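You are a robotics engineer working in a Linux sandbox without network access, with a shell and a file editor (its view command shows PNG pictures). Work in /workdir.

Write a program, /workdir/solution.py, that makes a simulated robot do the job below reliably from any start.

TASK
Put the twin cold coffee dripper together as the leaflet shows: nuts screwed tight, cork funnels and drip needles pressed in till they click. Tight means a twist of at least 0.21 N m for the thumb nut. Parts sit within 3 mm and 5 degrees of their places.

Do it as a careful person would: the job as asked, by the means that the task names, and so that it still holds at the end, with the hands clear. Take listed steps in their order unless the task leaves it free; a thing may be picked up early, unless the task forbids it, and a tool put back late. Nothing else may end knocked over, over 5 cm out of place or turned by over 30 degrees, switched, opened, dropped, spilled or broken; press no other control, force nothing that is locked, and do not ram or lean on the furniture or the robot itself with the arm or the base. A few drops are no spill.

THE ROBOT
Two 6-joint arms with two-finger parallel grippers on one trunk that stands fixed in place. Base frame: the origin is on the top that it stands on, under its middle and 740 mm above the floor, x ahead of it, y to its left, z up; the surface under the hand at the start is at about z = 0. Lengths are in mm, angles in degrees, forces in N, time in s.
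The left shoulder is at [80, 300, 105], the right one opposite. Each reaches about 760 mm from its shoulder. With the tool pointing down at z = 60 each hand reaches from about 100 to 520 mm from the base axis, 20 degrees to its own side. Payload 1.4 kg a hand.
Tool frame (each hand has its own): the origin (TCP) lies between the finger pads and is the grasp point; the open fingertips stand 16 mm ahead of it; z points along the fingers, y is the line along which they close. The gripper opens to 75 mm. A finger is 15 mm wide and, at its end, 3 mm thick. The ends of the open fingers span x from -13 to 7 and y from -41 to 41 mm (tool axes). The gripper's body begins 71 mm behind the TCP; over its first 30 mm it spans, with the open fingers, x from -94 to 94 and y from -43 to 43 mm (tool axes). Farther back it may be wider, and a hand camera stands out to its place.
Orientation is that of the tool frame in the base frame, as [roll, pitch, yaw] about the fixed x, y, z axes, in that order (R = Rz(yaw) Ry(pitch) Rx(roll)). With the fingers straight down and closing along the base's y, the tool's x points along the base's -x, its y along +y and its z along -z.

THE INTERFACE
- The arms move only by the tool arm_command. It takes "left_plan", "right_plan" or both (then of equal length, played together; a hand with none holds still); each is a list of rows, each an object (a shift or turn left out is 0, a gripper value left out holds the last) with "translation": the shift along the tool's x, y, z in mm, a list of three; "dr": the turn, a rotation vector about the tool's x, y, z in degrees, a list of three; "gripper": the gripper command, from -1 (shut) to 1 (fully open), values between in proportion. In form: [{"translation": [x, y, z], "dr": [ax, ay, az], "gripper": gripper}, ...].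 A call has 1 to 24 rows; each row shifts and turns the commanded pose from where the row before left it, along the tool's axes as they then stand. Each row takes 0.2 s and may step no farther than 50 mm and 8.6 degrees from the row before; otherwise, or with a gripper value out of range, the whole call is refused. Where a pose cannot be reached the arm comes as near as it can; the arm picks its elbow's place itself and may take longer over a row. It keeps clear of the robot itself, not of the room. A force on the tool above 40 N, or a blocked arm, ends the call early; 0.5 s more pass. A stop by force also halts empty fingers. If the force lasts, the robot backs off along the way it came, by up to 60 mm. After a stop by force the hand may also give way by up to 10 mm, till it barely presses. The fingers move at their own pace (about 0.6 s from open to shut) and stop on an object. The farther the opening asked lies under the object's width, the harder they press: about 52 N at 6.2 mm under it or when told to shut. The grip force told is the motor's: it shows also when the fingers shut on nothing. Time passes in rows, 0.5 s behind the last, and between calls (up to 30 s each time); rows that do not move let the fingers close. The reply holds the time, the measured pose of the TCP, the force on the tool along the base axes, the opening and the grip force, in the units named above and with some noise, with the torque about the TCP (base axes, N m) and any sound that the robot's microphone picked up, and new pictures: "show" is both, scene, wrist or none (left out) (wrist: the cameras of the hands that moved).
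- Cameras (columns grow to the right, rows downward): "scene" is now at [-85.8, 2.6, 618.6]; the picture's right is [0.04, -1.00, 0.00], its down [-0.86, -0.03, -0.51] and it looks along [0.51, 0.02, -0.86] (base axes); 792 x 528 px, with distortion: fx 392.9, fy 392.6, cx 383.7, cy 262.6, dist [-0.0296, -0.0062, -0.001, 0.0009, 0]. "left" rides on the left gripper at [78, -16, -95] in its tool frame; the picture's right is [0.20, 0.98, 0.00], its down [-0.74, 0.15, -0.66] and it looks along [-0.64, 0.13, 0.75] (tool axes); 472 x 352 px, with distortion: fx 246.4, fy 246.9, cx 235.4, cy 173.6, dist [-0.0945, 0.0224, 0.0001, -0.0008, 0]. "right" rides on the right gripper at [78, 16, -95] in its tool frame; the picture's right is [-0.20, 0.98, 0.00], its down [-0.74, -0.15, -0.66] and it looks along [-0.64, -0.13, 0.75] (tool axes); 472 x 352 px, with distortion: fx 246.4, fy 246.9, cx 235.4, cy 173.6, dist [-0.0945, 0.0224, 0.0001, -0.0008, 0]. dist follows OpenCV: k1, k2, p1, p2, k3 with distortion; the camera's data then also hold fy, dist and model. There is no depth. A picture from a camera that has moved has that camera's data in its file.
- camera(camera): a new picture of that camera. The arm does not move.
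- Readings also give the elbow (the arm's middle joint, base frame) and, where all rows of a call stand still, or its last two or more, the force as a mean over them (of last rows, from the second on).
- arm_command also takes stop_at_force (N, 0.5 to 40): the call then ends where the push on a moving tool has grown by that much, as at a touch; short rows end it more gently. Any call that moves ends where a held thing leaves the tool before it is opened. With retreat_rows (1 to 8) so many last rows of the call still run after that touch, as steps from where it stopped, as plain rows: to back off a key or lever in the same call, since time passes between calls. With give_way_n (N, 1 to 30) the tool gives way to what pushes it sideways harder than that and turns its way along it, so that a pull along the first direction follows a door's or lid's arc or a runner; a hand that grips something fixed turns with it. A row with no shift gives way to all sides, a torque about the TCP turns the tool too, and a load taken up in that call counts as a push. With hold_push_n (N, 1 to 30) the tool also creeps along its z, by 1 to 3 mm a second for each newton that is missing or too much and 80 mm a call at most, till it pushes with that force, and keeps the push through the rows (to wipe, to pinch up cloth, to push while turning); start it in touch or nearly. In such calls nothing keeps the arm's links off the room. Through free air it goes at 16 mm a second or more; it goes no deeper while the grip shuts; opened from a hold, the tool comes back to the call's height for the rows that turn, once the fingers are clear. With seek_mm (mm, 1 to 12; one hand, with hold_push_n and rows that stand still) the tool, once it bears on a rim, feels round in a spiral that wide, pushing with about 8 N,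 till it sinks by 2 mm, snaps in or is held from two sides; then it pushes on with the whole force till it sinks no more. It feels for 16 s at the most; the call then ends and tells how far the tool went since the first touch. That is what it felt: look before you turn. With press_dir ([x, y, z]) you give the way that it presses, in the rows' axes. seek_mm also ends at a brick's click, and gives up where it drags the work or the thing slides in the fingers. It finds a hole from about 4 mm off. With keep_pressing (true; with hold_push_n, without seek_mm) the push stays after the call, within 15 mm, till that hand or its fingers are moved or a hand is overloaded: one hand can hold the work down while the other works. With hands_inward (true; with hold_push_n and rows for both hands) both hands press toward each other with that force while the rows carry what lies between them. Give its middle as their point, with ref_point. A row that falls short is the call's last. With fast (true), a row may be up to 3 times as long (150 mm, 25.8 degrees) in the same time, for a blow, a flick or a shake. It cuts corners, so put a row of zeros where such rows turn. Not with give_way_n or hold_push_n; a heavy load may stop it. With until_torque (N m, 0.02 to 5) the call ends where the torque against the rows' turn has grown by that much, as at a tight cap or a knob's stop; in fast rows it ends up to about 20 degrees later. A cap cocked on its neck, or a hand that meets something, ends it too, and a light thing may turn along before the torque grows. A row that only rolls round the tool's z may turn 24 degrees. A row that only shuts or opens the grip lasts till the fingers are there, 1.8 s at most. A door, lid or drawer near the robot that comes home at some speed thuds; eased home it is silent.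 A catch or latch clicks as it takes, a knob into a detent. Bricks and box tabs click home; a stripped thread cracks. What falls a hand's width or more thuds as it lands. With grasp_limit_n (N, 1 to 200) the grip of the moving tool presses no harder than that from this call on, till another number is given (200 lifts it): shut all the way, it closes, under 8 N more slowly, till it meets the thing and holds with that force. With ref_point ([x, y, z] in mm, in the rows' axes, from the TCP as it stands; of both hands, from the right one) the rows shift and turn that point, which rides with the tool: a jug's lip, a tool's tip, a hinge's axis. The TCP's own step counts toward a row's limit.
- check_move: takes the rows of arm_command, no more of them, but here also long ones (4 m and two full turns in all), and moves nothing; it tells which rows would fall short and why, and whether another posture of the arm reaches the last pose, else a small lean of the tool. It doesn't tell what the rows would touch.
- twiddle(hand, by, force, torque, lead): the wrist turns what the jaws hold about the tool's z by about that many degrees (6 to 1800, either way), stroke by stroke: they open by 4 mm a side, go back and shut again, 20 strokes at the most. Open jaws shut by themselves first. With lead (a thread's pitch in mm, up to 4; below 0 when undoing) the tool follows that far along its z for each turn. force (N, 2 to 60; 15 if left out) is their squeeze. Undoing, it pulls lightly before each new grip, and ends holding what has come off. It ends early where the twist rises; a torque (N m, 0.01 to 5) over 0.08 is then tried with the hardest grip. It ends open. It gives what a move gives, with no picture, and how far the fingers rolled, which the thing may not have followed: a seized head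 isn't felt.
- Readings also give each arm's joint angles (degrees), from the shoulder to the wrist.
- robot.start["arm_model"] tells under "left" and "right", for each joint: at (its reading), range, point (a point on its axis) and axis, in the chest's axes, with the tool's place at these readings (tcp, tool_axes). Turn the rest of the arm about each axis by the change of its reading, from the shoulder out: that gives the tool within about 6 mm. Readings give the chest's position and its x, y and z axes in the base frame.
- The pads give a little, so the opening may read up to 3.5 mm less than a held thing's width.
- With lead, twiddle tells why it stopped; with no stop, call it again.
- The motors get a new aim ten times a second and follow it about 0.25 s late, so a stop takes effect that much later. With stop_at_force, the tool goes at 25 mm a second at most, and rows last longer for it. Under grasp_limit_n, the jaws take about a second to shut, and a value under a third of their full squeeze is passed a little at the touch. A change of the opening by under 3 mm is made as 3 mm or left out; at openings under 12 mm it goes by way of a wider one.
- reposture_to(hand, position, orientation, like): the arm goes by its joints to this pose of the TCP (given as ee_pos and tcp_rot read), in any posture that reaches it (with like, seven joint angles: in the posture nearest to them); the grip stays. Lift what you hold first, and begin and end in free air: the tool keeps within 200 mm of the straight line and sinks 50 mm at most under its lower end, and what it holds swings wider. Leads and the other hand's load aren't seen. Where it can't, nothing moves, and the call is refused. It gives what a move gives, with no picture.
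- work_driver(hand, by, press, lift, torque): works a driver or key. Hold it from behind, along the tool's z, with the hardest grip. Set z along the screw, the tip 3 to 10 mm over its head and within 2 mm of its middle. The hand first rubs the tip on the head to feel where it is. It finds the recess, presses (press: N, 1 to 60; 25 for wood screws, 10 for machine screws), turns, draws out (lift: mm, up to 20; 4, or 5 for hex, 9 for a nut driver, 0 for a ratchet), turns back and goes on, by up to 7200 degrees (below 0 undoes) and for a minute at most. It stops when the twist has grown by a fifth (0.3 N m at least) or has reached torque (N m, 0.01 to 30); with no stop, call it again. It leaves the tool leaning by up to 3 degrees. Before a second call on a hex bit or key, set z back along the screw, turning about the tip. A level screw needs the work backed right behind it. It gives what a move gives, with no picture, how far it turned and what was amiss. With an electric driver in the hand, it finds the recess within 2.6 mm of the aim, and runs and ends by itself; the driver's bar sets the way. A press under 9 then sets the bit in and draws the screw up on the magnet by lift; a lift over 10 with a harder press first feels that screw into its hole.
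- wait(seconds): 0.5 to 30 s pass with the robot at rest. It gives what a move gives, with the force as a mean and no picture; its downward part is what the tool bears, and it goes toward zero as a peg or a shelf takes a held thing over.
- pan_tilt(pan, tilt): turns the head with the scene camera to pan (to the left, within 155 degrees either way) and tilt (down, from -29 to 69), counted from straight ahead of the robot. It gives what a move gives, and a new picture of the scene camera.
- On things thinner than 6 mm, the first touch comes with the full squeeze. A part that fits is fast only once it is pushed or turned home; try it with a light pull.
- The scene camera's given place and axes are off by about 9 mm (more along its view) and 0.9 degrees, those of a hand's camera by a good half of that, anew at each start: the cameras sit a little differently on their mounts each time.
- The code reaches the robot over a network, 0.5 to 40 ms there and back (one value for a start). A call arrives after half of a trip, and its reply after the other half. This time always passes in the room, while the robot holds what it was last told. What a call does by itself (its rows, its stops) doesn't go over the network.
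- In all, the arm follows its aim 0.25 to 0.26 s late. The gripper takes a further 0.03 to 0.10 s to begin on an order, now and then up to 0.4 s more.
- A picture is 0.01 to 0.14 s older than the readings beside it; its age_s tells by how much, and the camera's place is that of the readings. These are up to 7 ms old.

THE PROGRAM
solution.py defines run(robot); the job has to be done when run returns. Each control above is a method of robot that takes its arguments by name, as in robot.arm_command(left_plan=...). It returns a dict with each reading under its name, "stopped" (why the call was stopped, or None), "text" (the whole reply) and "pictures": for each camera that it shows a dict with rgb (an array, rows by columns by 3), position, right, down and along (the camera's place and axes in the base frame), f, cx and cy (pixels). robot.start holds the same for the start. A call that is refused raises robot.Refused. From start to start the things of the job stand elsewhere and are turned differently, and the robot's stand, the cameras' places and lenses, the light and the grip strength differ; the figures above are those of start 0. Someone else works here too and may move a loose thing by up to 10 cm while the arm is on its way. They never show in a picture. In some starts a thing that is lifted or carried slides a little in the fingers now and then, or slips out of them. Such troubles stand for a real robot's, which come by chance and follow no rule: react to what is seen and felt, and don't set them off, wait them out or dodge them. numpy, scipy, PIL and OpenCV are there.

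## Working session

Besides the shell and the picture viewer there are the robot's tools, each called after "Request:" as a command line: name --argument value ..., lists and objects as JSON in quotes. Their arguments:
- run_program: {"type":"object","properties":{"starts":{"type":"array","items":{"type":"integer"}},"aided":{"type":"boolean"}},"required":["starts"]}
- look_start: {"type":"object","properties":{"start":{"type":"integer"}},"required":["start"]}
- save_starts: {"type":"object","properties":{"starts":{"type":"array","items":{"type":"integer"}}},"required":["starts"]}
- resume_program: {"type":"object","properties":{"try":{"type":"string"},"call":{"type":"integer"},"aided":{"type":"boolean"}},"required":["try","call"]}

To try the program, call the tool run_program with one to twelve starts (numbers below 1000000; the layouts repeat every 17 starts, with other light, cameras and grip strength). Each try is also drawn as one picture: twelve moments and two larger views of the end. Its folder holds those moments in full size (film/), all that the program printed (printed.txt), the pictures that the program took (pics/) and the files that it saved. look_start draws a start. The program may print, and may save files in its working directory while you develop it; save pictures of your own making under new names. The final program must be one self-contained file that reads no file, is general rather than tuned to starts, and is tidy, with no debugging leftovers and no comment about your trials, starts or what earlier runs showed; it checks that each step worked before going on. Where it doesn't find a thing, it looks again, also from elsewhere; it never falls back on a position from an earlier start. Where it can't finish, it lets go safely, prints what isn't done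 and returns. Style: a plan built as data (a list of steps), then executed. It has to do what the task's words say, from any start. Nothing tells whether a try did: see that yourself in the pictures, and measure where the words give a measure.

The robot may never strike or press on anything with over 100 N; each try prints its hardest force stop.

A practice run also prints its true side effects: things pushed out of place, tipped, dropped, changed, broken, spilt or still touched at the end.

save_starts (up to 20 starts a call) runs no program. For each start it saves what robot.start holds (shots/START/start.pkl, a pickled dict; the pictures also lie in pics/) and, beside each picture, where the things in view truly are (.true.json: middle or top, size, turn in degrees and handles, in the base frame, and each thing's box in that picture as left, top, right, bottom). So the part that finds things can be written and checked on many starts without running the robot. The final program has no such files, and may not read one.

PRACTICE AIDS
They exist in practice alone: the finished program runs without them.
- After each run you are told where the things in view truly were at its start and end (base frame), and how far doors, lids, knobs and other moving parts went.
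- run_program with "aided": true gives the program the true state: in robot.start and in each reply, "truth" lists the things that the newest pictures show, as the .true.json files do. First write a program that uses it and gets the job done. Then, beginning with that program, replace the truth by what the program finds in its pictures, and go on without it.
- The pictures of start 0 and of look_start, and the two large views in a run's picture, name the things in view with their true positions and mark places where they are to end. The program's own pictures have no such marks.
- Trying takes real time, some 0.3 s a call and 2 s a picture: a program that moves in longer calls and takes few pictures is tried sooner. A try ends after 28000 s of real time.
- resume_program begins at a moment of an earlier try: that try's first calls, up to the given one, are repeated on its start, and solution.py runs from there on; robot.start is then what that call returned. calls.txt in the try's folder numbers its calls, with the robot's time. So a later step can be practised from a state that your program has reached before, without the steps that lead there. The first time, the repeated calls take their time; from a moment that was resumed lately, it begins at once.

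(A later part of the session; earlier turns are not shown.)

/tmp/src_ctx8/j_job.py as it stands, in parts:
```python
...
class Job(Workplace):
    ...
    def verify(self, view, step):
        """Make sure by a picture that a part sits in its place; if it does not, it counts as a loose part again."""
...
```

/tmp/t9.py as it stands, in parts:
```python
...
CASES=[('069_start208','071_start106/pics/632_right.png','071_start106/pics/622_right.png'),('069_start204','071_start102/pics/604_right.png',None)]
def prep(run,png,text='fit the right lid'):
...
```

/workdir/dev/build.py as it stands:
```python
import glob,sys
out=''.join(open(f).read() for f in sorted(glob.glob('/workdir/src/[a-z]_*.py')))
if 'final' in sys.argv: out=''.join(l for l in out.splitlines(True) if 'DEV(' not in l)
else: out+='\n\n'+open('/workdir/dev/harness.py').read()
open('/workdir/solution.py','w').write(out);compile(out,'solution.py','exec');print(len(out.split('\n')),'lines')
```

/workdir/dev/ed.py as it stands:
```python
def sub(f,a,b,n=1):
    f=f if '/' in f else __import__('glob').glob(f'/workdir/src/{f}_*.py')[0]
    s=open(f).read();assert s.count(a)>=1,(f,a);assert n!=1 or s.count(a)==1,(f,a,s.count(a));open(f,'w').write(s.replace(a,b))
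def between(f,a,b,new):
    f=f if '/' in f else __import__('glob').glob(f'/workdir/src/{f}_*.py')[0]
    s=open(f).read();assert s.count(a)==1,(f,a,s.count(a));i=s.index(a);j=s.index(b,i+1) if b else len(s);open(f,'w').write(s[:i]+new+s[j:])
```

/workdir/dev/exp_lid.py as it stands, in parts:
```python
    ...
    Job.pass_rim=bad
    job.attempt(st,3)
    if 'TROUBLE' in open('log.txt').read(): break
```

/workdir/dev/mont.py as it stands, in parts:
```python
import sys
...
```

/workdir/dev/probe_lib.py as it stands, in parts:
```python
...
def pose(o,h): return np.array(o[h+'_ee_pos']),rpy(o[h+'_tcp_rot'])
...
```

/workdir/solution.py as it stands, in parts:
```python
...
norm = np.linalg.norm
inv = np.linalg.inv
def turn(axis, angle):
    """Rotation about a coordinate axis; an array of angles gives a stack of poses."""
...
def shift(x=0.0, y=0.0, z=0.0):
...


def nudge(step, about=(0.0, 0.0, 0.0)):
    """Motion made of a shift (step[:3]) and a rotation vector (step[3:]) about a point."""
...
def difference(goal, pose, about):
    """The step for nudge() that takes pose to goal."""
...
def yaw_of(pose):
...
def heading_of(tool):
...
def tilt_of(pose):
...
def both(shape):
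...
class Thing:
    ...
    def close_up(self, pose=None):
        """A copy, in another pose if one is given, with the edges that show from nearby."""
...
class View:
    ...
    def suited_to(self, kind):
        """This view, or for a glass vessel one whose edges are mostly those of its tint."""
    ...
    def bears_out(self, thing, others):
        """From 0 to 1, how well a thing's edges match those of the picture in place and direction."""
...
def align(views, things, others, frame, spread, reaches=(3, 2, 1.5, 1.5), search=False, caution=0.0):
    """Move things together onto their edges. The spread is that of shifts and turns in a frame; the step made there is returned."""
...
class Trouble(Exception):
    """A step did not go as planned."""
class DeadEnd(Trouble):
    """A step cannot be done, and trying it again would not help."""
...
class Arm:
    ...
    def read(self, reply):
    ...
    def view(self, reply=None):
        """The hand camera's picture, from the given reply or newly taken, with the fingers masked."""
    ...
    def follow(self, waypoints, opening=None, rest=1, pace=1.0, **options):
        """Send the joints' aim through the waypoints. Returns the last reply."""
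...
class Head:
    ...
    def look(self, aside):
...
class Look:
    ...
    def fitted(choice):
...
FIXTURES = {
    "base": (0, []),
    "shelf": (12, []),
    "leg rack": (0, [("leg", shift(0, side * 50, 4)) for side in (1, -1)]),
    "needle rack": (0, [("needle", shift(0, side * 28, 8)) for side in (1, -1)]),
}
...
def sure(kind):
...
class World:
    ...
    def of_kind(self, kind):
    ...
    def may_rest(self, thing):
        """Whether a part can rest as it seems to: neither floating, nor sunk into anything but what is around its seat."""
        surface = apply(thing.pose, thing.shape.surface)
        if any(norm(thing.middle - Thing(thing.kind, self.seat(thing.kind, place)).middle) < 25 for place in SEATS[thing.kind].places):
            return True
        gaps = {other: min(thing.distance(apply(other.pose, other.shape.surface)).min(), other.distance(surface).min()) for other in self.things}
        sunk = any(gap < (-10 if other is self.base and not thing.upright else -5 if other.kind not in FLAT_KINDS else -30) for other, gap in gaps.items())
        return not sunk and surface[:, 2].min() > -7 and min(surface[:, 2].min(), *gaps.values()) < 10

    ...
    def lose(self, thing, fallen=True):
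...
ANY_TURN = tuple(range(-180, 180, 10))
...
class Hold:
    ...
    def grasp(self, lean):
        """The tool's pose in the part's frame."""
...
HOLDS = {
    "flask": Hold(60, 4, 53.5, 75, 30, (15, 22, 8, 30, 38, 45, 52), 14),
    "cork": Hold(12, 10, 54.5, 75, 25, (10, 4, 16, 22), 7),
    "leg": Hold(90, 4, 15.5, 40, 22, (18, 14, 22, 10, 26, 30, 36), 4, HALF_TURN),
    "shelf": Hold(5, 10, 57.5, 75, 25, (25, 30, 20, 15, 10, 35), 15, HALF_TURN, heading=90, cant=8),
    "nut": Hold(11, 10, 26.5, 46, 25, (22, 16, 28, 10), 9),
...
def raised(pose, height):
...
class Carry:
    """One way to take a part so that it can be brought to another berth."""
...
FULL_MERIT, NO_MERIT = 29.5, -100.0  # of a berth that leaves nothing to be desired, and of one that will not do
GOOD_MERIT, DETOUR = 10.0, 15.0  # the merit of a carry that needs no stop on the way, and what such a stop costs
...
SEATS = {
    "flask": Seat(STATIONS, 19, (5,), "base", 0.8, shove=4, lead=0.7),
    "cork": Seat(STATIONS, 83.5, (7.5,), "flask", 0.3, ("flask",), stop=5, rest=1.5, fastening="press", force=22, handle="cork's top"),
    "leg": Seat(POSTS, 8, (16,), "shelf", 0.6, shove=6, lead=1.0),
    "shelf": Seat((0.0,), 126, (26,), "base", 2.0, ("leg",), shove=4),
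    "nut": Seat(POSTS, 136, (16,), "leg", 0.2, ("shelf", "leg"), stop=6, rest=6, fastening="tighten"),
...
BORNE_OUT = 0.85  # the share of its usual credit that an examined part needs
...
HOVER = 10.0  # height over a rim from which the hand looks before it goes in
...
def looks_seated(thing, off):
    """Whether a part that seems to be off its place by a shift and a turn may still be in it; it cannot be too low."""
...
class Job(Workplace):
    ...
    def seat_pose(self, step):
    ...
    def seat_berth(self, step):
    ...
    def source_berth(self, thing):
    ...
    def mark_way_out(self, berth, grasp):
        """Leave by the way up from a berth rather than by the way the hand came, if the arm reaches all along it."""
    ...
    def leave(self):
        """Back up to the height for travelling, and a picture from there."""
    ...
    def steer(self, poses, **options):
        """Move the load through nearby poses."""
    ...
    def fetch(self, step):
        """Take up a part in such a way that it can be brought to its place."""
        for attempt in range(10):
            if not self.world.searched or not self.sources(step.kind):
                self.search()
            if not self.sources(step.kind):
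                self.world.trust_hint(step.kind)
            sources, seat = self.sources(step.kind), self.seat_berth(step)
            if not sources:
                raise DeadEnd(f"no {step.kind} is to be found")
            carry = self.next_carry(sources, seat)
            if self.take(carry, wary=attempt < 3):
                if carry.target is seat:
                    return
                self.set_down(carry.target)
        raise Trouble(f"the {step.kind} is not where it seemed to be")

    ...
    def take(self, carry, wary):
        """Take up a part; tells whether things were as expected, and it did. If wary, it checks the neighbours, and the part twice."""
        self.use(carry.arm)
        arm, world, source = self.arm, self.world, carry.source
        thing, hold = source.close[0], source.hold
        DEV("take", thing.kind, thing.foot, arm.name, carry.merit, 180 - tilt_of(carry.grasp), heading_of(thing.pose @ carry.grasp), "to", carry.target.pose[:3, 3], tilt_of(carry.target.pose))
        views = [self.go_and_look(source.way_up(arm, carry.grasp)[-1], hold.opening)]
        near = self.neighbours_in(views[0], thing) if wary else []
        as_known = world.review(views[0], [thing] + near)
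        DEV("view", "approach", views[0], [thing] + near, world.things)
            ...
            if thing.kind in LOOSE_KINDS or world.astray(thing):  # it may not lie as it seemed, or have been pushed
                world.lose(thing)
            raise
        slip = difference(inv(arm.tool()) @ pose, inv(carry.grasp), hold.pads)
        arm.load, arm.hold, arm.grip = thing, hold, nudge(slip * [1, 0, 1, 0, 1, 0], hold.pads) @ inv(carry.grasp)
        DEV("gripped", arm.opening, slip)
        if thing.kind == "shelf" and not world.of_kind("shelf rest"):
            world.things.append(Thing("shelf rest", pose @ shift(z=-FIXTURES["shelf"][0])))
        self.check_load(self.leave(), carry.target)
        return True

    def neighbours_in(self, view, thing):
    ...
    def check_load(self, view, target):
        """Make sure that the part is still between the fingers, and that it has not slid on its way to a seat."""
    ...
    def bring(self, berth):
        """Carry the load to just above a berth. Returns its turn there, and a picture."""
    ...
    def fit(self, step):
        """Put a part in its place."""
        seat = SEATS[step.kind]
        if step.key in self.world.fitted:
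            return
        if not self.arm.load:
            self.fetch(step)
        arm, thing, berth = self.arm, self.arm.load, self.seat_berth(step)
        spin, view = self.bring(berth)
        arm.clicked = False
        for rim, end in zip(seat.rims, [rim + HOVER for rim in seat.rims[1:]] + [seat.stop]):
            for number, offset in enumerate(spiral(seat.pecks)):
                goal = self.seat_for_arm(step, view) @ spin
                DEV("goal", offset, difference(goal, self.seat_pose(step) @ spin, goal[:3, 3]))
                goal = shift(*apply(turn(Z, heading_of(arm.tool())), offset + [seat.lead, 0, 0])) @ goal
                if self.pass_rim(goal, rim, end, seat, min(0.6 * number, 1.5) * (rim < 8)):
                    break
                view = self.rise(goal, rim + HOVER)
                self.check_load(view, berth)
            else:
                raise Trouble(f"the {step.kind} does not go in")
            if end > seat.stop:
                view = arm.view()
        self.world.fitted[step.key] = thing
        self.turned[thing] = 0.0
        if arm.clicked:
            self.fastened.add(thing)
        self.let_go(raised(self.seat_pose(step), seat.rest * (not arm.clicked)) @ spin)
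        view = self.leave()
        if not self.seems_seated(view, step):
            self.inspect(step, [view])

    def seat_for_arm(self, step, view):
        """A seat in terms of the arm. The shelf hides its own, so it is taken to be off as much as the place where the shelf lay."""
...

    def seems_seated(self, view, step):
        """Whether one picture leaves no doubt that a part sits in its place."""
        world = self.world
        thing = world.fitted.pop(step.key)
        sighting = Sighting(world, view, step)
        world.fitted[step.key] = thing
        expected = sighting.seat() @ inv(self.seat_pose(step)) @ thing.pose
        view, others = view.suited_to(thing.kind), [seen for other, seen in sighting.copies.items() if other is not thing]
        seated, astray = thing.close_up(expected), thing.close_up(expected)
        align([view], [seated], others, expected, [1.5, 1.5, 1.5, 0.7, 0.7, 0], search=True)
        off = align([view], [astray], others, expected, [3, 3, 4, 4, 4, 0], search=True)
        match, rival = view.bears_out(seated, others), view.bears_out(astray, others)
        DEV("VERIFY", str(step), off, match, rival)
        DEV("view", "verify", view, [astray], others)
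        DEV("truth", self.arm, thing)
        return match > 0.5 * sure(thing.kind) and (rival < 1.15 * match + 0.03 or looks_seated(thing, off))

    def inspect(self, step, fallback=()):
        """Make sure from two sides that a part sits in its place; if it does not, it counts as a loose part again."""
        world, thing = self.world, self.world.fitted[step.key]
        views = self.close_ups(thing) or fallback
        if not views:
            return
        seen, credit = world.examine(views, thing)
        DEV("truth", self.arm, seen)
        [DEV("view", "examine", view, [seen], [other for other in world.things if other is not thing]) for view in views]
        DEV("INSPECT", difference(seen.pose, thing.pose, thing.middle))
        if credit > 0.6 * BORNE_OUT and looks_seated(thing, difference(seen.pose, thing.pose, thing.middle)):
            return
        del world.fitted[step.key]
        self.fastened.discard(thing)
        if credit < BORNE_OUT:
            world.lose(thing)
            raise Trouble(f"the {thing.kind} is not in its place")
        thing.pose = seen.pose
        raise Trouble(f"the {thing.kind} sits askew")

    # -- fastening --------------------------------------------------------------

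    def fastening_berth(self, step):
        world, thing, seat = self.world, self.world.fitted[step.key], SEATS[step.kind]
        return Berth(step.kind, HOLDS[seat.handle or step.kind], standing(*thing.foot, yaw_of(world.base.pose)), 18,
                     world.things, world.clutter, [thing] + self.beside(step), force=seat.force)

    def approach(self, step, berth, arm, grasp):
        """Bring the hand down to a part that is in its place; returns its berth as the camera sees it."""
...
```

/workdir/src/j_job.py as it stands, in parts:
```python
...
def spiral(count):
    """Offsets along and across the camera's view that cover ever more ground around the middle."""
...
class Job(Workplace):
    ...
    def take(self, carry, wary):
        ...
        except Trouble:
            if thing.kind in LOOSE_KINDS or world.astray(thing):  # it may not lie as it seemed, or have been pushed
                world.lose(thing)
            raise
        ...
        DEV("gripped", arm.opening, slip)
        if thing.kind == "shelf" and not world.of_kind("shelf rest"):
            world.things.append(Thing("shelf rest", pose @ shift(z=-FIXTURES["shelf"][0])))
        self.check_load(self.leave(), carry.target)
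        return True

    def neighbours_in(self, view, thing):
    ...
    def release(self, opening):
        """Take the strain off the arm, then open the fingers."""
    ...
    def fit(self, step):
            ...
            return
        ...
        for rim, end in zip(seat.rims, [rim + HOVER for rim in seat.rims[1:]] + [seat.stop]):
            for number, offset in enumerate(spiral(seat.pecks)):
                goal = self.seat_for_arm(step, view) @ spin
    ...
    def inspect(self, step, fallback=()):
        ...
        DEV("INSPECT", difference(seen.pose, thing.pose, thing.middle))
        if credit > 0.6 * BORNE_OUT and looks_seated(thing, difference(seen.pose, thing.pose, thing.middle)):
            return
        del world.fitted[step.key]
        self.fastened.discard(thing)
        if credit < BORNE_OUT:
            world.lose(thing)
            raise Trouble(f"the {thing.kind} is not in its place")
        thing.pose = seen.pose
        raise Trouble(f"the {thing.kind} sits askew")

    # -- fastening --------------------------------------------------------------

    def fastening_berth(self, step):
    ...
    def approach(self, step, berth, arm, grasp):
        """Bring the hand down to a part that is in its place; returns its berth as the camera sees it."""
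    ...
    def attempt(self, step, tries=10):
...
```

```bash
cd /workdir && python3 - <<'E'
import glob,re,numpy as np
n=0
for f in sorted(glob.glob('/workdir/runs/*/log.txt')):
    if int(f.split('/')[3][:3])<50: continue
    for l in open(f):
        if l.startswith('VERIFY'):
            n+=1;off=np.array([float(x) for x in l[l.index('[')+1:l.index(']')].split()]);m,r=map(float,l[l.index(']')+1:].split())
            if r>max(0.5,m+0.15) and np.hypot(*off[3:5])>3: print(f[14:-8],l.strip())
print(n)
exec(open('/workdir/dev/ed.py').read())
sub('j','''        view = self.leave()
        if not self.seems_seated(view, step):
            self.inspect(step, [view])
''','''        self.verify(self.leave(), step)
''')
sub('j','''    def seems_seated(self, view, step):
        """Whether one picture leaves no doubt that a part sits in its place."""
''','''    def verify(self, view, step):
        """Make sure that a part sits in its place: by one picture if that leaves no doubt, else by a closer look."""
''')
sub('j','''        view, others = view.suited_to(thing.kind), [seen for other, seen in sighting.copies.items() if other is not thing]
        seated, astray = thing.close_up(expected), thing.close_up(expected)
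        align([view], [seated], others, expected, [1.5, 1.5, 1.5, 0.7, 0.7, 0], search=True)
        off = align([view], [astray], others, expected, [3, 3, 4, 4, 4, 0], search=True)
        match, rival = view.bears_out(seated, others), view.bears_out(astray, others)
''','''        suited, others = view.suited_to(thing.kind), [seen for other, seen in sighting.copies.items() if other is not thing]
        seated, astray = thing.close_up(expected), thing.close_up(expected)
        align([suited], [seated], others, expected, [1.5, 1.5, 1.5, 0.7, 0.7, 0], search=True)
        off = align([suited], [astray], others, expected, [3, 3, 4, 4, 4, 0], search=True)
        match, rival = suited.bears_out(seated, others), suited.bears_out(astray, others)
''')
sub('j','''        return match > 0.5 * sure(thing.kind) and (rival < 1.15 * match + 0.03 or looks_seated(thing, off))
''','''        if rival > max(0.62, match + 0.22) and norm(off[3:5]) > 4:
            self.unseat(step, thing.pose @ nudge(off))
        if match < 0.5 * sure(thing.kind) or (rival > 1.15 * match + 0.03 and not looks_seated(thing, off)):
            self.inspect(step, [view])
''')
sub('j','''        """Make sure from two sides that a part sits in its place; if it does not, it counts as a loose part again."""''','''        """Make sure from two sides that a part sits in its place."""''')
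between('j','''        if credit > 0.6 * BORNE_OUT and looks_seated(''','''    # -- fastening''','''        if credit < 0.6 * BORNE_OUT or not looks_seated(thing, difference(seen.pose, thing.pose, thing.middle)):
            self.unseat(step, seen.pose if credit >= BORNE_OUT else None)

    def unseat(self, step, pose):
        """Count a part as loose again: at a pose, or as lost if there is none."""
        thing = self.world.fitted.pop(step.key)
        self.fastened.discard(thing)
        if pose is None:
            self.world.lose(thing)
            raise Trouble(f"the {thing.kind} is not in its place")
        thing.pose = pose
        raise Trouble(f"the {thing.kind} sits askew")

''')
E
sed -n '/def verify/,/def fastening_berth/p' src/j*.py; echo "{'resume':['069_start208/state_552.pkl'],'exp':'exp_lid.py','offs':[(4.5,0),(5.5,0)]}" > dev/conf.txt; python3 dev/build.py; python3 -m py_compile solution.py; export OMP_NUM_THREADS=1 OPENBLAS_NUM_THREADS=1; cat > /tmp/t12.py <<'E'
__name__='x'
exec(open('/tmp/t9.py').read())
for c in CASES:
    job,step,lid,v=prep(*c[:2])
    try: job.verify(v,step)
    except Trouble as e: print(e,lid.middle,tilt_of(lid.pose))
E
python3 /tmp/t12.py
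```

```text
052_start30 VERIFY fit the right flask [ 1.51 -4.61  1.41 -5.38 -1.26  0.  ] 0.35 0.55
058_start58 VERIFY fit the right cork [ 2.82 -1.29  3.8  -3.62 -7.34 -0.  ] 0.55 0.88
060_start68 VERIFY fit the right tank [-0.13  2.68  2.56  1.31  2.92 -0.  ] 0.61 0.78
076_start208 VERIFY fit the left lid [ 1.07  1.13  3.4   5.74 -4.49  0.  ] 0.37 0.83
076_start208 VERIFY fit the right lid [ 2.46  1.91  3.96  4.54 -5.8  -0.  ] 0.39 0.77
1219
    def verify(self, view, step):
        """Make sure that a part sits in its place: by one picture if that leaves no doubt, else by a closer look."""
        world = self.world
        thing = world.fitted.pop(step.key)
        sighting = Sighting(world, view, step)
        world.fitted[step.key] = thing
        expected = sighting.seat() @ inv(self.seat_pose(step)) @ thing.pose
        suited, others = view.suited_to(thing.kind), [seen for other, seen in sighting.copies.items() if other is not thing]
        seated, astray = thing.close_up(expected), thing.close_up(expected)
        align([suited], [seated], others, expected, [1.5, 1.5, 1.5, 0.7, 0.7, 0], search=True)
        off = align([suited], [astray], others, expected, [3, 3, 4, 4, 4, 0], search=True)
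        match, rival = suited.bears_out(seated, others), suited.bears_out(astray, others)
        DEV("VERIFY", str(step), off, match, rival)
        DEV("view", "verify", view, [astray], others)
        DEV("truth", self.arm, thing)
        if rival > max(0.62, match + 0.22) and norm(off[3:5]) > 4:
            self.unseat(step, thing.pose @ nudge(off))
        if match < 0.5 * sure(thing.kind) or (rival > 1.15 * match + 0.03 and not looks_seated(thing, off)):
            self.inspect(step, [view])

    def inspect(self, step, fallback=()):
        """Make sure from two sides that a part sits in its place."""
        world, thing = self.world, self.world.fitted[step.key]
        views = self.close_ups(thing) or fallback
        if not views:
            return
        seen, credit = world.examine(views, thing)
        DEV("truth", self.arm, seen)
        [DEV("view", "examine", view, [seen], [other for other in world.things if other is not thing]) for view in views]
        DEV("INSPECT", difference(seen.pose, thing.pose, thing.middle))
        if credit < 0.6 * BORNE_OUT or not looks_seated(thing, difference(seen.pose, thing.pose, thing.middle)):
            self.unseat(step, seen.pose if credit >= BORNE_OUT else None)

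    def unseat(self, step, pose):
        """Count a part as loose again: at a pose, or as lost if there is none."""
        thing = self.world.fitted.pop(step.key)
        self.fastened.discard(thing)
        if pose is None:
            self.world.lose(thing)
            raise Trouble(f"the {thing.kind} is not in its place")
        thing.pose = pose
        raise Trouble(f"the {thing.kind} sits askew")

    # -- fastening --------------------------------------------------------------

    def fastening_berth(self, step):
2871 lines
the lid sits askew [ 365.82 -123.28  279.91] 9.678123004080698
the lid sits askew [375.23 -74.82 279.4 ] 11.32593497575694
```

Request:
resume_program --try "069_start208" --call 552 --aided true

```text
start 208: the program ran to its end; ended at 1289 s after 36 calls; force stops 0; side effects: none; picture: runs/077_start208/film.png
truly, at the start (base frame, mm): dripper shelf middle [245.0, -80.0, 17.0], turned -90.0 degrees; dripper leg middle [490.0, -30.0, 76.0], turned -90.0 degrees; coffee flask middle [274.0, 268.0, 36.0], turned 177.0 degrees; grounds cup middle [497.0, 208.0, 34.0], turned -56.0 degrees; mesh filter middle [482.0, 76.0, 30.0], turned -47.0 degrees; water tank middle [660.0, 225.0, 48.0], turned 151.0 degrees; tank lid middle [389.0, 198.0, 8.0], turned 87.0 degrees; dripper leg middle [490.0, -130.0, 76.0], turned -90.0 degrees; coffee flask middle [167.0, -215.0, 36.0], turned 7.0 degrees; grounds cup middle [380.0, -333.0, 34.0], turned -174.0 degrees; mesh filter middle [668.0, -372.0, 30.0], turned 4.0 degrees; water tank middle [479.0, -393.0, 48.0], turned 137.0 degrees; tank lid middle [482.0, -277.0, 8.0], turned 91.0 degrees; cork funnel middle [147.0, 57.0, 8.0], turned -114.0 degrees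; thumb nut middle [148.0, 136.0, 8.0], turned -143.0 degrees; drip needle middle [230.0, -267.0, 52.0], turned 90.0 degrees
truly, at the end (base frame, mm): dripper shelf middle [371.0, -80.0, 131.0], turned -90.0 degrees; dripper leg middle [370.0, -195.0, 80.0], turned -91.0 degrees; coffee flask middle [371.0, -130.0, 55.0], turned 154.0 degrees; grounds cup middle [372.0, -130.0, 152.0], turned -148.0 degrees; water tank middle [372.0, -130.0, 226.0], turned 89.0 degrees; tank lid middle [370.0, -32.0, 275.0], turned 63.0 degrees; dripper leg middle [370.0, 35.0, 80.0], turned -91.0 degrees; coffee flask middle [371.0, -31.0, 55.0], turned 27.0 degrees; grounds cup middle [370.0, -31.0, 152.0], turned -125.0 degrees; water tank middle [370.0, -32.0, 226.0], turned -148.0 degrees; tank lid middle [374.0, -293.0, 8.0], turned 88.0 degrees; cork funnel middle [371.0, -31.0, 92.0], turned -97.0 degrees; thumb nut middle [370.0, 35.0, 144.0], turned -177.0 degrees; drip needle middle [370.0, -32.0, 256.0], turned 106.0 degrees; cork funnel middle [371.0, -130.0, 92.0], turned -153.0 degrees; thumb nut middle [370.0, -195.0, 144.0], turned 36.0 degrees
CRASH world)
                    ~~~~~~~^^^^^^^^^^^^^^^^^^^^^^^^^^^^^^^^^^^^^^^^^^^^^^^^
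  File "solution.py", line 1442, in __init__
    view.pose, view.masked = earlier.pose, view.masked | earlier.masked
                             ^^^^^^^^^^^^
AttributeError: 'NoneType' object has no attribute 'pose'
```

```bash
cd /workdir; d=$(ls -d runs/* | tail -1); echo $d; grep -v -E "^  #|^poise|^settle|^route|^inhand|^locate|^goal|pic v" $d/log.txt | cut -c1-190 | tail -n +12 | head -120
```

```text
runs/077_start208
lower [ 0.15 -0.24 27.94 -0.21  0.09 -0.14] 28 30.5
lower [-0.31 -0.38 15.63 -0.1   0.06 -0.07] 15.5 20.5
lower [ 0.09 -0.07  5.67  0.19 -0.05 -0.09] 4.0 12
NOTE misplaced
VERIFY fit the left lid [ 1.08  1.38  4.2   6.46 -4.72  0.  ] 0.34 0.81
   truth lid [373.0, -29.0, 279.0] [265.0, 293.0] tilt 9 yaw 67.0 | believed-true [-3.79  7.19] 2.0 tilt 0.0
TROUBLE fit the left lid the lid sits askew
STEP fit the left lid state_575.pkl sim 1264.7 real 71
take lid [370.69 -20.88 271.2 ] right 46.27 34.0 39.82 to [240. 200.   0.] 0.0
review lid [370.69 -20.88 271.2 ] [0.09 0.04 0.  ] 0.63
review lid [370.78 -20.84 271.2 ] [-0.57 -1.05  0.  ] 0.41
pinpoint [ 1.78  1.35 -1.08]
   truth lid [373.0, -29.0, 279.0] [265.0, 293.0] tilt 9 yaw 67.0 | believed-true [-1.94  7.85] 5.1 tilt 8.0
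gripped 55.1 [-0.91 -0.12 -0.47 -0.02  0.01 -0.13]
TROUBLE fit the left lid the right arm was stopped in row 9 (right hand): the held thing left the tool; the commanded pose is now the measured one
lost lid [356.97 -33.11 333.34]
STEP fit the left lid state_583.pkl sim 1277.4 real 94
TROUBLE fit the left lid 'NoneType' object has no attribute 'pose' CRASH Traceback (most recent call last):
  File "solution.py", line 2747, in attempt
    return getattr(self, step.action)(step)
           ~~~~~~~~~~~~~~~~~~~~~~~~~~^^^^^^
  File "solution.py", line 2512, in fit
    self.fetch(step)
    ~~~~~~~~~~^^^^^^
  File "solution.py", line 2282, in fetch
    self.search()
    ~~~~~~~~~~~^^
  File "solution.py", line 2134, in search
    world.changes = Changes(zip(world.overviews, self.head.sweep()), world)
                    ~~~~~~~^^^^^^^^^^^^^^^^^^^^^^^^^^^^^^^^^^^^^^^^^^^^^^^^
  File "solution.py", line 1442, in __init__
    view.pose, view.masked = earlier.pose, view.masked | earlier.masked
                             ^^^^^^^^^^^^
AttributeError: 'NoneType' object has no attribute 'pose'

CRASH Traceback (most recent call last):
  File "solution.py", line 2845, in run
    if conf.get('exp'): exec(open('/workdir/dev/'+conf['exp']).read(),dict(globals(),job=job,step=step))
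                        ~~~~^^^^^^^^^^^^^^^^^^^^^^^^^^^^^^^^^^^^^^^^^^^^^^^^^^^^^^^^^^^^^^^^^^^^^^^^^^^^
  File "<string>", line 15, in <module>
  File "solution.py", line 2747, in attempt
    return getattr(self, step.action)(step)
           ~~~~~~~~~~~~~~~~~~~~~~~~~~^^^^^^
  File "solution.py", line 2512, in fit
    self.fetch(step)
    ~~~~~~~~~~^^^^^^
  File "solution.py", line 2282, in fetch
    self.search()
    ~~~~~~~~~~~^^
  File "solution.py", line 2134, in search
    world.changes = Changes(zip(world.overviews, self.head.sweep()), world)
                    ~~~~~~~^^^^^^^^^^^^^^^^^^^^^^^^^^^^^^^^^^^^^^^^^^^^^^^^
  File "solution.py", line 1442, in __init__
    view.pose, view.masked = earlier.pose, view.masked | earlier.masked
                             ^^^^^^^^^^^^
AttributeError: 'NoneType' object has no attribute 'pose'

FINAL [('shelf', [371.0, -80.0, 131.0], 0), ('leg', [370.0, -195.0, 80.0], 0), ('flask', [371.0, -130.0, 55.0], 0), ('cup', [372.0, -130.0, 152.0], 0), ('tank', [372.0, -130.0, 226.0], 0), (
END sim 1289.2 real 113 cpu 5 rss 197
```

```bash
cd /workdir && python3 - <<'E'
exec(open('/workdir/dev/ed.py').read())
sub('j','''            if self.take(carry, wary=attempt < 3):
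                if carry.target is seat:''','''            if self.take(carry, wary=attempt < 3):
                self.check_load(self.leave(), carry.target)
                if carry.target is seat:''')
sub('j','''        self.check_load(self.leave(), carry.target)
        return True
''','''        return True
''')
sub('j','''"""Take up a part; tells whether things were as expected''','''"""Grip a part; tells whether things were as expected''')
sub('j','''        seat = SEATS[step.kind]
        if step.key in self.world.fitted:
            return
        if not self.arm.load:
            self.fetch(step)
        arm, thing, berth = self.arm, self.arm.load, self.seat_berth(step)
        spin, view = self.bring(berth)
        arm.clicked = False
        for rim, end in zip(seat.rims, [rim + HOVER for rim in seat.rims[1:]] + [seat.stop]):
''','''        if step.key in self.world.fitted or self.straighten(step):
            return
        if not self.arm.load:
            self.fetch(step)
        self.insert(step, SEATS[step.kind].rims, *self.bring(self.seat_berth(step)))

    def straighten(self, step):
        """Level a lid that sits cocked on its tank, where it would jam if lifted, and put it in again; tells whether it did."""
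        arm, hold, rim, seat = self.arm, HOLDS["lid"], SEATS["lid"].rims[-1], self.seat_pose(step)
        lids = [lid for lid in self.world.of_kind("lid") if lid.upright and norm(lid.foot - seat[:3, 3]) < 12]
        if step.kind != "lid" or arm.load or not lids:
            return False
        source, spin = self.source_berth(lids[0]), turn(Z, yaw_of(inv(seat) @ lids[0].pose))
        level = replace(source, pose=raised(seat, rim) @ spin)
        grasps = [turn(Z, np.array(hold.turns, float)) @ hold.grasp(lean) for lean in hold.leans]
        merits = np.concatenate([np.minimum(source.merits(arm, some), level.merits(arm, some)) for some in grasps])
        carry = Carry(merits.max(), source, level, arm, np.concatenate(grasps)[merits.argmax()])
        if carry.merit < NO_MERIT or not self.take(carry, wary=False):
            return False
        self.mark_way_out(level, carry.grasp)
        view = arm.view()
        self.steer([raised(self.seat_for_arm(step, view), rim) @ spin] * 2)
        self.insert(step, (rim,), spin, view)
        return True

    def insert(self, step, rims, spin, view):
        """Bring the load past some rims into its place, and leave it there."""
        arm, thing, seat, berth = self.arm, self.arm.load, SEATS[step.kind], self.seat_berth(step)
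        arm.clicked = False
        for rim, end in zip(rims, [rim + HOVER for rim in rims[1:]] + [seat.stop]):
''')
sub('j','''        if rival > max(0.62, match + 0.22) and norm(off[3:5]) > 4:
''','''        if thing.kind == "lid" and rival > max(0.6, match + 0.2) and norm(off[3:5]) > 4:  # close-ups from above would hardly show that
''')
E
grep -n "self.take(" src/*.py; python3 dev/build.py; python3 -m py_compile solution.py; export OMP_NUM_THREADS=1 OPENBLAS_NUM_THREADS=1; cat >> /tmp/t12.py <<'E'
    def tk(carry,wary):
        print(carry.merit,carry.arm.name,180-tilt_of(carry.grasp),heading_of(lid.pose@carry.grasp));return False
    job.take=tk
    if job.arm.name!='right': job.arms.reverse()
    print(job.straighten(step))
E
timeout 40 python3 /tmp/t12.py
```

```text
src/j_job.py:124:            if self.take(carry, wary=attempt < 3):
src/j_job.py:360:        if carry.merit < NO_MERIT or not self.take(carry, wary=False):
2892 lines
the lid sits askew [ 365.82 -123.28  279.91] 9.67812300403098
29.02200132731839 right 42.0 29.796755444959693
False
the lid sits askew [375.23 -74.82 279.4 ] 11.325934975742884
28.72428263100987 right 42.0 30.33439112568412
False
```

Request:
resume_program --try "069_start208" --call 552 --aided true

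```text
start 208: the program ran to its end; ended at 1314 s after 47 calls; force stops 0; side effects: none; picture: runs/078_start208/film.png
truly, at the start (base frame, mm): dripper shelf middle [245.0, -80.0, 17.0], turned -90.0 degrees; dripper leg middle [490.0, -30.0, 76.0], turned -90.0 degrees; coffee flask middle [274.0, 268.0, 36.0], turned 177.0 degrees; grounds cup middle [497.0, 208.0, 34.0], turned -56.0 degrees; mesh filter middle [482.0, 76.0, 30.0], turned -47.0 degrees; water tank middle [660.0, 225.0, 48.0], turned 151.0 degrees; tank lid middle [389.0, 198.0, 8.0], turned 87.0 degrees; dripper leg middle [490.0, -130.0, 76.0], turned -90.0 degrees; coffee flask middle [167.0, -215.0, 36.0], turned 7.0 degrees; grounds cup middle [380.0, -333.0, 34.0], turned -174.0 degrees; mesh filter middle [668.0, -372.0, 30.0], turned 4.0 degrees; water tank middle [479.0, -393.0, 48.0], turned 137.0 degrees; tank lid middle [482.0, -277.0, 8.0], turned 91.0 degrees; cork funnel middle [147.0, 57.0, 8.0], turned -114.0 degrees; thumb nut middle [148.0, 136.0, 8.0], turned -143.0 degrees; drip needle middle [230.0, -267.0, 52.0], turned 90.0 degrees
truly, at the end (base frame, mm): 
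CRASH world)
                    ~~~~~~~^^^^^^^^^^^^^^^^^^^^^^^^^^^^^^^^^^^^^^^^^^^^^^^^
  File "solution.py", line 1442, in __init__
    view.pose, view.masked = earlier.pose, view.masked | earlier.masked
                             ^^^^^^^^^^^^
AttributeError: 'NoneType' object has no attribute 'pose'
```

```bash
cd /workdir; d=$(ls -d runs/* | tail -1); echo $d; grep -v -E "^  #|^settle|^route|^inhand|^locate|pic v" $d/log.txt | cut -c1-190 | tail -n +20 | head -100
```

```text
runs/078_start208
lower [ 0.52  0.03  5.79  0.14  0.03 -0.  ] 4.0 12
NOTE misplaced
VERIFY fit the left lid [ 0.91  1.68  4.4   7.16 -4.28 -0.  ] 0.34 0.8
   truth lid [373.0, -29.0, 279.0] [265.0, 292.0] tilt 9 yaw 68.0 | believed-true [-3.79  7.19] 2.0 tilt 0.0
TROUBLE fit the left lid the lid sits askew
STEP fit the left lid state_575.pkl sim 1264.9 real 80
take lid [370.64 -20.55 271.4 ] right 28.11 45.0 29.98 to [369.21 -21.81 274.5 ] 0.0
review lid [370.64 -20.55 271.4 ] [ 1.47 -0.17  0.  ] 0.61
pinpoint [ 1.93  0.53 -1.2 ]
   truth lid [373.0, -29.0, 279.0] [265.0, 292.0] tilt 9 yaw 68.0 | believed-true [0.14 8.08] 5.2 tilt 8.3
gripped 54.7 [-0.91 -0.35 -0.9  -0.07 -0.25  0.17]
goal [0. 0. 0.] [ 2.74  0.58  1.43  0.03  0.3  -0.02]
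poise [-0.9  -2.02 -5.32]
poise [-0.32 -0.78 -3.41]
shove 3.0 7.05
lower [-0.86 -1.09  6.23  0.13 -0.09  0.14] 3 6.5
VERIFY fit the left lid [-1.68  5.53 -5.93 -3.76  8.39  0.  ] 0.07 0.05
free 0 [365.18 -32.8  278.37] 0.0 21.87 0 0
free 0 [365.42 -32.86 278.31] 2.42 21.8 0 0
free 0 [365.14 -32.68 281.07] 8.33 25.87 0 0
examined lid [369.21 -21.81 275.  ] 0.0 [365.18 -32.8  278.37] 0.0 0.1
INSPECT [ -4.03 -10.99   3.37  -0.    -0.     0.  ]
lost lid [369.21 -21.81 267.  ]
TROUBLE fit the left lid the lid is not in its place
STEP fit the left lid state_594.pkl sim 1299.9 real 152
TROUBLE fit the left lid 'NoneType' object has no attribute 'pose' CRASH Traceback (most recent call last):
  File "solution.py", line 2768, in attempt
    return getattr(self, step.action)(step)
           ~~~~~~~~~~~~~~~~~~~~~~~~~~^^^^^^
  File "solution.py", line 2511, in fit
    self.fetch(step)
    ~~~~~~~~~~^^^^^^
  File "solution.py", line 2282, in fetch
    self.search()
    ~~~~~~~~~~~^^
  File "solution.py", line 2134, in search
    world.changes = Changes(zip(world.overviews, self.head.sweep()), world)
                    ~~~~~~~^^^^^^^^^^^^^^^^^^^^^^^^^^^^^^^^^^^^^^^^^^^^^^^^
  File "solution.py", line 1442, in __init__
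    view.pose, view.masked = earlier.pose, view.masked | earlier.masked
                             ^^^^^^^^^^^^
AttributeError: 'NoneType' object has no attribute 'pose'

CRASH Traceback (most recent call last):
  File "solution.py", line 2866, in run
    if conf.get('exp'): exec(open('/workdir/dev/'+conf['exp']).read(),dict(globals(),job=job,step=step))
                        ~~~~^^^^^^^^^^^^^^^^^^^^^^^^^^^^^^^^^^^^^^^^^^^^^^^^^^^^^^^^^^^^^^^^^^^^^^^^^^^^
  File "<string>", line 15, in <module>
  File "solution.py", line 2768, in attempt
    return getattr(self, step.action)(step)
           ~~~~~~~~~~~~~~~~~~~~~~~~~~^^^^^^
  File "solution.py", line 2511, in fit
    self.fetch(step)
    ~~~~~~~~~~^^^^^^
  File "solution.py", line 2282, in fetch
    self.search()
    ~~~~~~~~~~~^^
  File "solution.py", line 2134, in search
    world.changes = Changes(zip(world.overviews, self.head.sweep()), world)
                    ~~~~~~~^^^^^^^^^^^^^^^^^^^^^^^^^^^^^^^^^^^^^^^^^^^^^^^^
  File "solution.py", line 1442, in __init__
    view.pose, view.masked = earlier.pose, view.masked | earlier.masked
                             ^^^^^^^^^^^^
AttributeError: 'NoneType' object has no attribute 'pose'

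FINAL []
END sim 1313.5 real 170 cpu 7 rss 198
```

```bash
cd /workdir/runs/078_start208 && python3 ../../dev/mont.py /tmp/m1.png 3 0.55 $(ls v*.jpg | tail -9) && sed -n '/^STEP fit the left lid state_575/,/^VERIFY/p' log.txt | cut -c1-170
```

```text
STEP fit the left lid state_575.pkl sim 1264.9 real 80
take lid [370.64 -20.55 271.4 ] right 28.11 45.0 29.98 to [369.21 -21.81 274.5 ] 0.0
route 1 [46.45 -0.61 62.26 64.84 12.33 13.42]
  #576 arm_command right t=1266.4 real=3.1 rows=4 F=[-1.2, -1.7, -3.4] w=74.8 
review lid [370.64 -20.55 271.4 ] [ 1.47 -0.17  0.  ] 0.61
   pic v010_approach.jpg
  #577 arm_command right t=1268.7 real=2.7 rows=8 F=[-0.4, 0.1, 1.3] w=74.8 
pinpoint [ 1.93  0.53 -1.2 ]
   pic v011_look.jpg
   truth lid [373.0, -29.0, 279.0] [265.0, 292.0] tilt 9 yaw 68.0 | believed-true [0.14 8.08] 5.2 tilt 8.3
  #578 arm_command right t=1270.3 real=1.5 rows=5 F=[1.1, 2.7, 2.0] w=74.8 
settle [ 0.26  0.71 -2.61] [1.1, 2.7, 2.0]
  #579 arm_command right t=1271.1 real=0.7 rows=1 F=[-0.2, -0.5, -0.2] w=74.8 
settle [-0.23  0.73 -1.33] [-0.2, -0.5, -0.2]
  #580 arm_command right t=1272.8 real=5.3 rows=5 F=[0.9, 0.1, -0.5] w=54.7 
gripped 54.7 [-0.91 -0.35 -0.9  -0.07 -0.25  0.17]
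  #581 camera right t=None real=0.9 rows=0 F=None w=None {'taken': ''}
locate [ 1.11  0.23  1.39  0.07  0.22 -0.  ] 0.48 {('shelf', 0.0): array([1.21, 0.26])}
   pic v012_seat.jpg
  #582 arm_command right t=1274.4 real=6.3 rows=3 F=[-2.9, -2.8, -4.1] w=54.7 
locate [ 1.15  0.24  1.45  0.03  0.3  -0.  ] 0.49 {('shelf', 0.0): array([1.24, 0.27])}
   pic v013_seat.jpg
goal [0. 0. 0.] [ 2.74  0.58  1.43  0.03  0.3  -0.02]
  #583 arm_command right t=1276.3 real=6.7 rows=4 F=[2.9, 3.0, 2.7] w=54.7 
poise [-0.9  -2.02 -5.32]
  #584 arm_command right t=1277.7 real=4.7 rows=4 F=[1.9, 2.2, 2.6] w=54.7 
poise [-0.32 -0.78 -3.41]
  #585 arm_command right t=1278.6 real=3.4 rows=2 F=[0.3, 0.9, 0.5] w=54.7 
shove 3.0 7.05
  #586 arm_command right t=1279.3 real=2.8 rows=1 F=[1.6, 2.3, 6.4] w=54.7 
lower [-0.86 -1.09  6.23  0.13 -0.09  0.14] 3 6.5
  #587 arm_command right t=1280.0 real=2.8 rows=1 F=[1.2, 2.5, 3.1] w=54.7 
  #588 arm_command right t=1281.8 real=6.0 rows=4 F=[1.8, 1.6, 2.8] w=74.8 {'heard': 'thud, thud, thud'}
  #589 arm_command right t=1284.7 real=5.0 rows=12 F=[1.4, 1.3, 2.7] w=74.8 
locate [-2.1   0.78 -1.31 -0.02 -0.04 -0.  ] 0.12 {('shelf', 0.0): array([-2.33,  0.86])}
   pic v014_seat.jpg
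VERIFY fit the left lid [-1.68  5.53 -5.93 -3.76  8.39  0.  ] 0.07 0.05
```

View /tmp/m1.png

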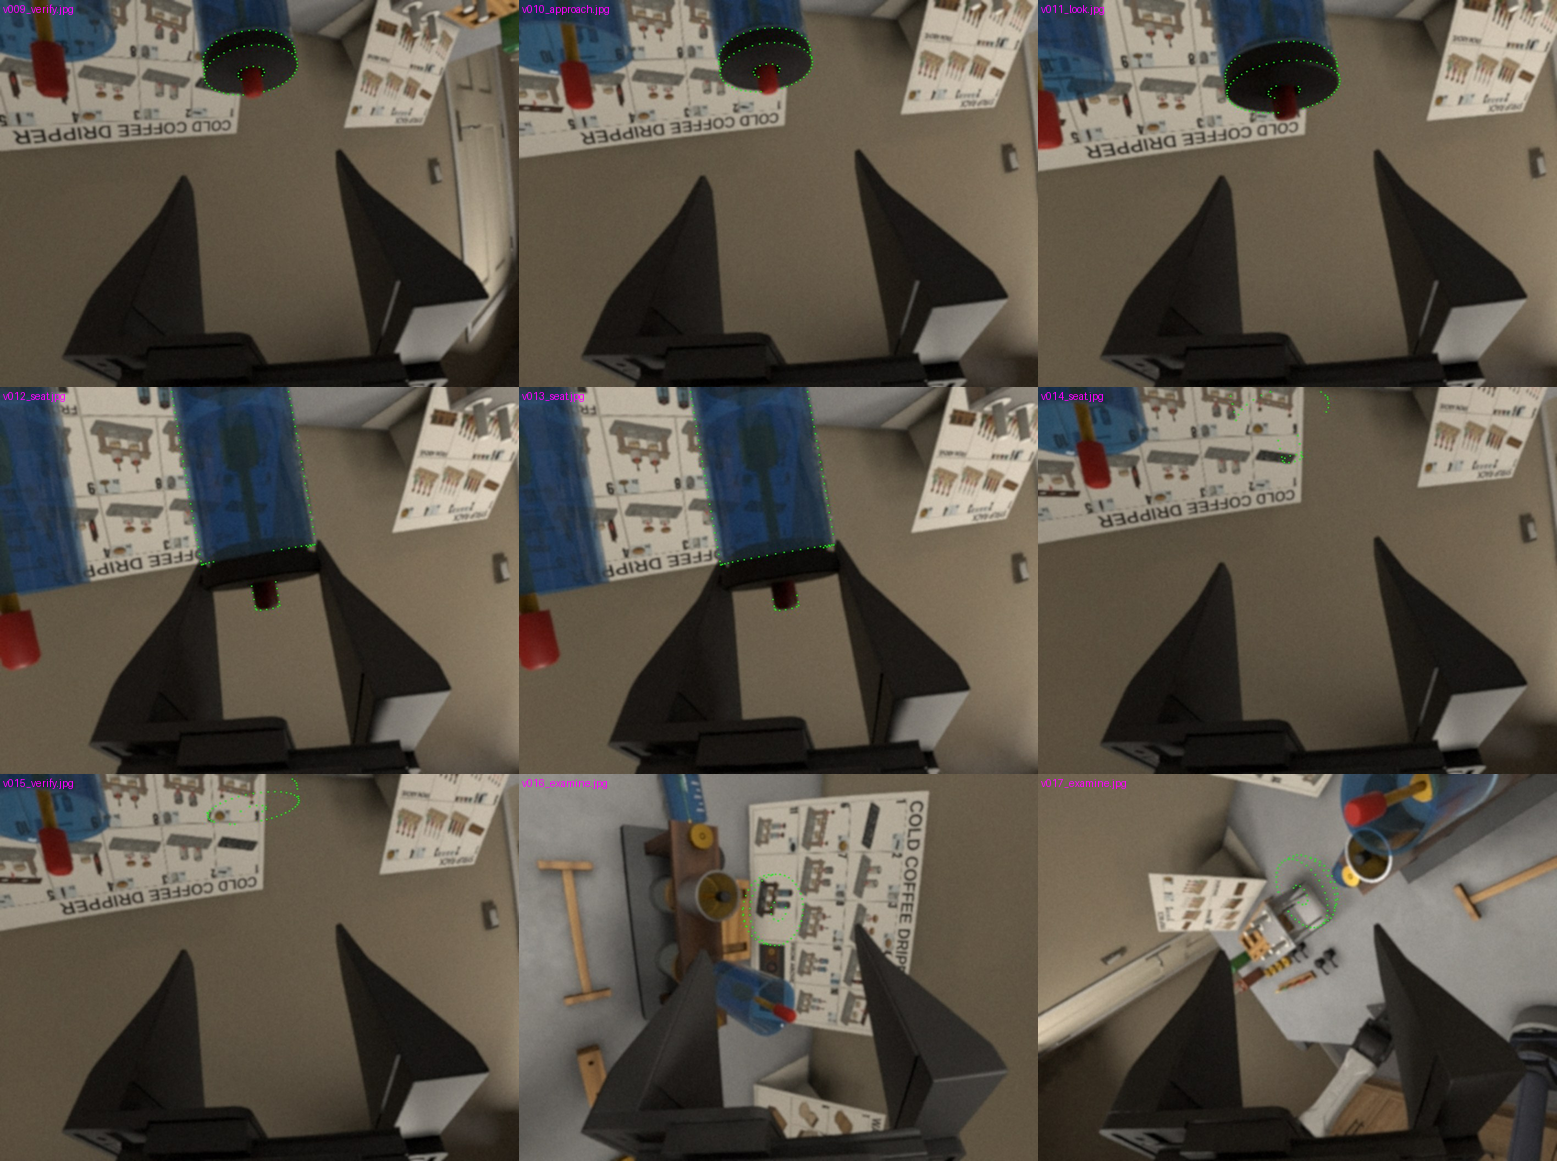

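```bash
cd /workdir && python3 - <<'E'
exec(open('/workdir/dev/ed.py').read())
sub('j','''            if self.take(carry, wary=attempt < 3):
                self.check_load(self.leave(), carry.target)
''','''            if self.take(carry, wary=attempt < 3):
''')
sub('j','''shift(z=-FIXTURES["shelf"][0])))
        return True
''','''shift(z=-FIXTURES["shelf"][0])))
        self.check_load(self.leave(), carry.target)
        return True
''')
sub('j','''"""Grip a part; tells whether things were as expected''','''"""Take up a part; tells whether things were as expected''')
between('j','''        if step.key in self.world.fitted or self.straighten(step):''','''            for number, offset in enumerate(spiral(seat.pecks)):''','''        seat = SEATS[step.kind]
        if step.key in self.world.fitted:
            return
        if not self.arm.load:
            self.fetch(step)
        arm, thing, berth = self.arm, self.arm.load, self.seat_berth(step)
        spin, view = self.bring(berth)
        arm.clicked = False
        for rim, end in zip(seat.rims, [rim + HOVER for rim in seat.rims[1:]] + [seat.stop]):
''')
sub('j','''    def verify(self, view, step):''','''    def verify(self, view, step, pinches=4):''')
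sub('j','''            self.unseat(step, thing.pose @ nudge(off))
        if match <''','''            if not pinches:
                raise DeadEnd("the lid stays cocked on its tank")
            self.verify(self.pinch_home(step, astray.pose[:2, Z]), step, pinches - 1)
        elif match <''')
sub('j','''    def inspect(self, step, fallback=()):''','''    def pinch_home(self, step, lean):
        """Pinch a cocked lid and its tank together, along the way it leans, so that it drops in; lifting it would lift both."""
        berth, options = self.fastening_berth(step), []
        berth = replace(berth, pose=raised(berth.pose, 1.5))
        for arm in self.arms:
            for grasps in (turn(Z, np.array(ANY_TURN, float)) @ berth.hold.grasp(angle) for angle in berth.hold.leans):
                merits, along = berth.merits(arm, grasps), np.abs((berth.pose @ grasps)[:, :2, Y] @ lean) / norm(lean)
                options += [(merits[k] + 50 * along[k], arm, grasps[k]) for k in np.flatnonzero(merits > GOOD_MERIT)]
        if not options:
            raise DeadEnd("neither hand can get at the cocked lid")
        _, arm, grasp = max(options, key=lambda option: option[0])
        DEV("pinch", arm.name, _, heading_of(berth.pose @ grasp), np.degrees(np.arctan2(lean[1], lean[0])))
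        self.approach(step, berth, arm, grasp)
        arm.follow([arm.aim], opening=0, rest=4)
        self.release(berth.hold.opening)
        return self.leave()

    def inspect(self, step, fallback=()):''')
between('j','''        if credit < 0.6 * BORNE_OUT or not looks_seated(''','''    # -- fastening''','''        if credit > 0.6 * BORNE_OUT and looks_seated(thing, difference(seen.pose, thing.pose, thing.middle)):
            return
        del world.fitted[step.key]
        self.fastened.discard(thing)
        if credit < BORNE_OUT:
            world.lose(thing)
            raise Trouble(f"the {thing.kind} is not in its place")
        thing.pose = seen.pose
        raise Trouble(f"the {thing.kind} sits askew")

''')
sub('j','''"""Make sure from two sides that a part sits in its place."""''','''"""Make sure from two sides that a part sits in its place; if it does not, it counts as a loose part again."""''')
s=open('dev/exp_lid.py').read().replace("if 'TROUBLE' in","if 'pinch' in").replace('job.attempt(st,3)','job.attempt(st,1)');open('dev/exp_lid.py','w').write(s)
E
python3 dev/build.py; python3 -m py_compile solution.py; export OMP_NUM_THREADS=1 OPENBLAS_NUM_THREADS=1; cat > /tmp/t12.py <<'E'
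__name__='x'
exec(open('/tmp/t9.py').read())
def DEV(tag,*a):
    if tag=='pinch': print(a)
def ap(*a): raise Trouble('stop')
for c in CASES:
    job,step,lid,v=prep(*c[:2]);job.approach=ap
    try: job.verify(v,step)
    except Trouble as e: print(e)
E
timeout 30 python3 /tmp/t12.py; diff src/j_job.py /tmp/src_ctx21a/j_job.py | grep -c '^[<>]'
```

```text
2887 lines
('right', np.float64(61.729867946851115), 69.8833652406572, np.float64(-155.67113845582907))
stop
('right', np.float64(63.49699026041566), 80.4396831546968, np.float64(-154.537682145415))
stop
52
```

Request:
resume_program --try "069_start208" --call 552 --aided true

```text
start 208: the program ran to its end; ended at 1291 s after 34 calls; force stops 0; side effects: none; picture: runs/079_start208/film.png
truly, at the start (base frame, mm): dripper shelf middle [245.0, -80.0, 17.0], turned -90.0 degrees; dripper leg middle [490.0, -30.0, 76.0], turned -90.0 degrees; coffee flask middle [274.0, 268.0, 36.0], turned 177.0 degrees; grounds cup middle [497.0, 208.0, 34.0], turned -56.0 degrees; mesh filter middle [482.0, 76.0, 30.0], turned -47.0 degrees; water tank middle [660.0, 225.0, 48.0], turned 151.0 degrees; tank lid middle [389.0, 198.0, 8.0], turned 87.0 degrees; dripper leg middle [490.0, -130.0, 76.0], turned -90.0 degrees; coffee flask middle [167.0, -215.0, 36.0], turned 7.0 degrees; grounds cup middle [380.0, -333.0, 34.0], turned -174.0 degrees; mesh filter middle [668.0, -372.0, 30.0], turned 4.0 degrees; water tank middle [479.0, -393.0, 48.0], turned 137.0 degrees; tank lid middle [482.0, -277.0, 8.0], turned 91.0 degrees; cork funnel middle [147.0, 57.0, 8.0], turned -114.0 degrees; thumb nut middle [148.0, 136.0, 8.0], turned -143.0 degrees; drip needle middle [230.0, -267.0,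 52.0], turned 90.0 degrees
truly, at the end (base frame, mm): dripper shelf middle [371.0, -80.0, 131.0], turned -90.0 degrees; dripper leg middle [370.0, -195.0, 80.0], turned -91.0 degrees; coffee flask middle [371.0, -130.0, 55.0], turned 154.0 degrees; grounds cup middle [372.0, -130.0, 152.0], turned -148.0 degrees; water tank middle [372.0, -130.0, 226.0], turned 89.0 degrees; tank lid middle [370.0, -31.0, 275.0], turned 67.0 degrees; dripper leg middle [370.0, 35.0, 80.0], turned -91.0 degrees; coffee flask middle [371.0, -31.0, 55.0], turned 27.0 degrees; grounds cup middle [371.0, -31.0, 152.0], turned -125.0 degrees; water tank middle [370.0, -31.0, 226.0], turned -143.0 degrees; tank lid middle [374.0, -293.0, 8.0], turned 88.0 degrees; cork funnel middle [371.0, -31.0, 92.0], turned -97.0 degrees; thumb nut middle [370.0, 35.0, 144.0], turned -177.0 degrees; drip needle middle [370.0, -31.0, 256.0], turned 111.0 degrees; cork funnel middle [371.0, -130.0, 92.0], turned -153.0 degrees; thumb nut middle [370.0, -195.0, 144.0], turned 36.0 degrees
```

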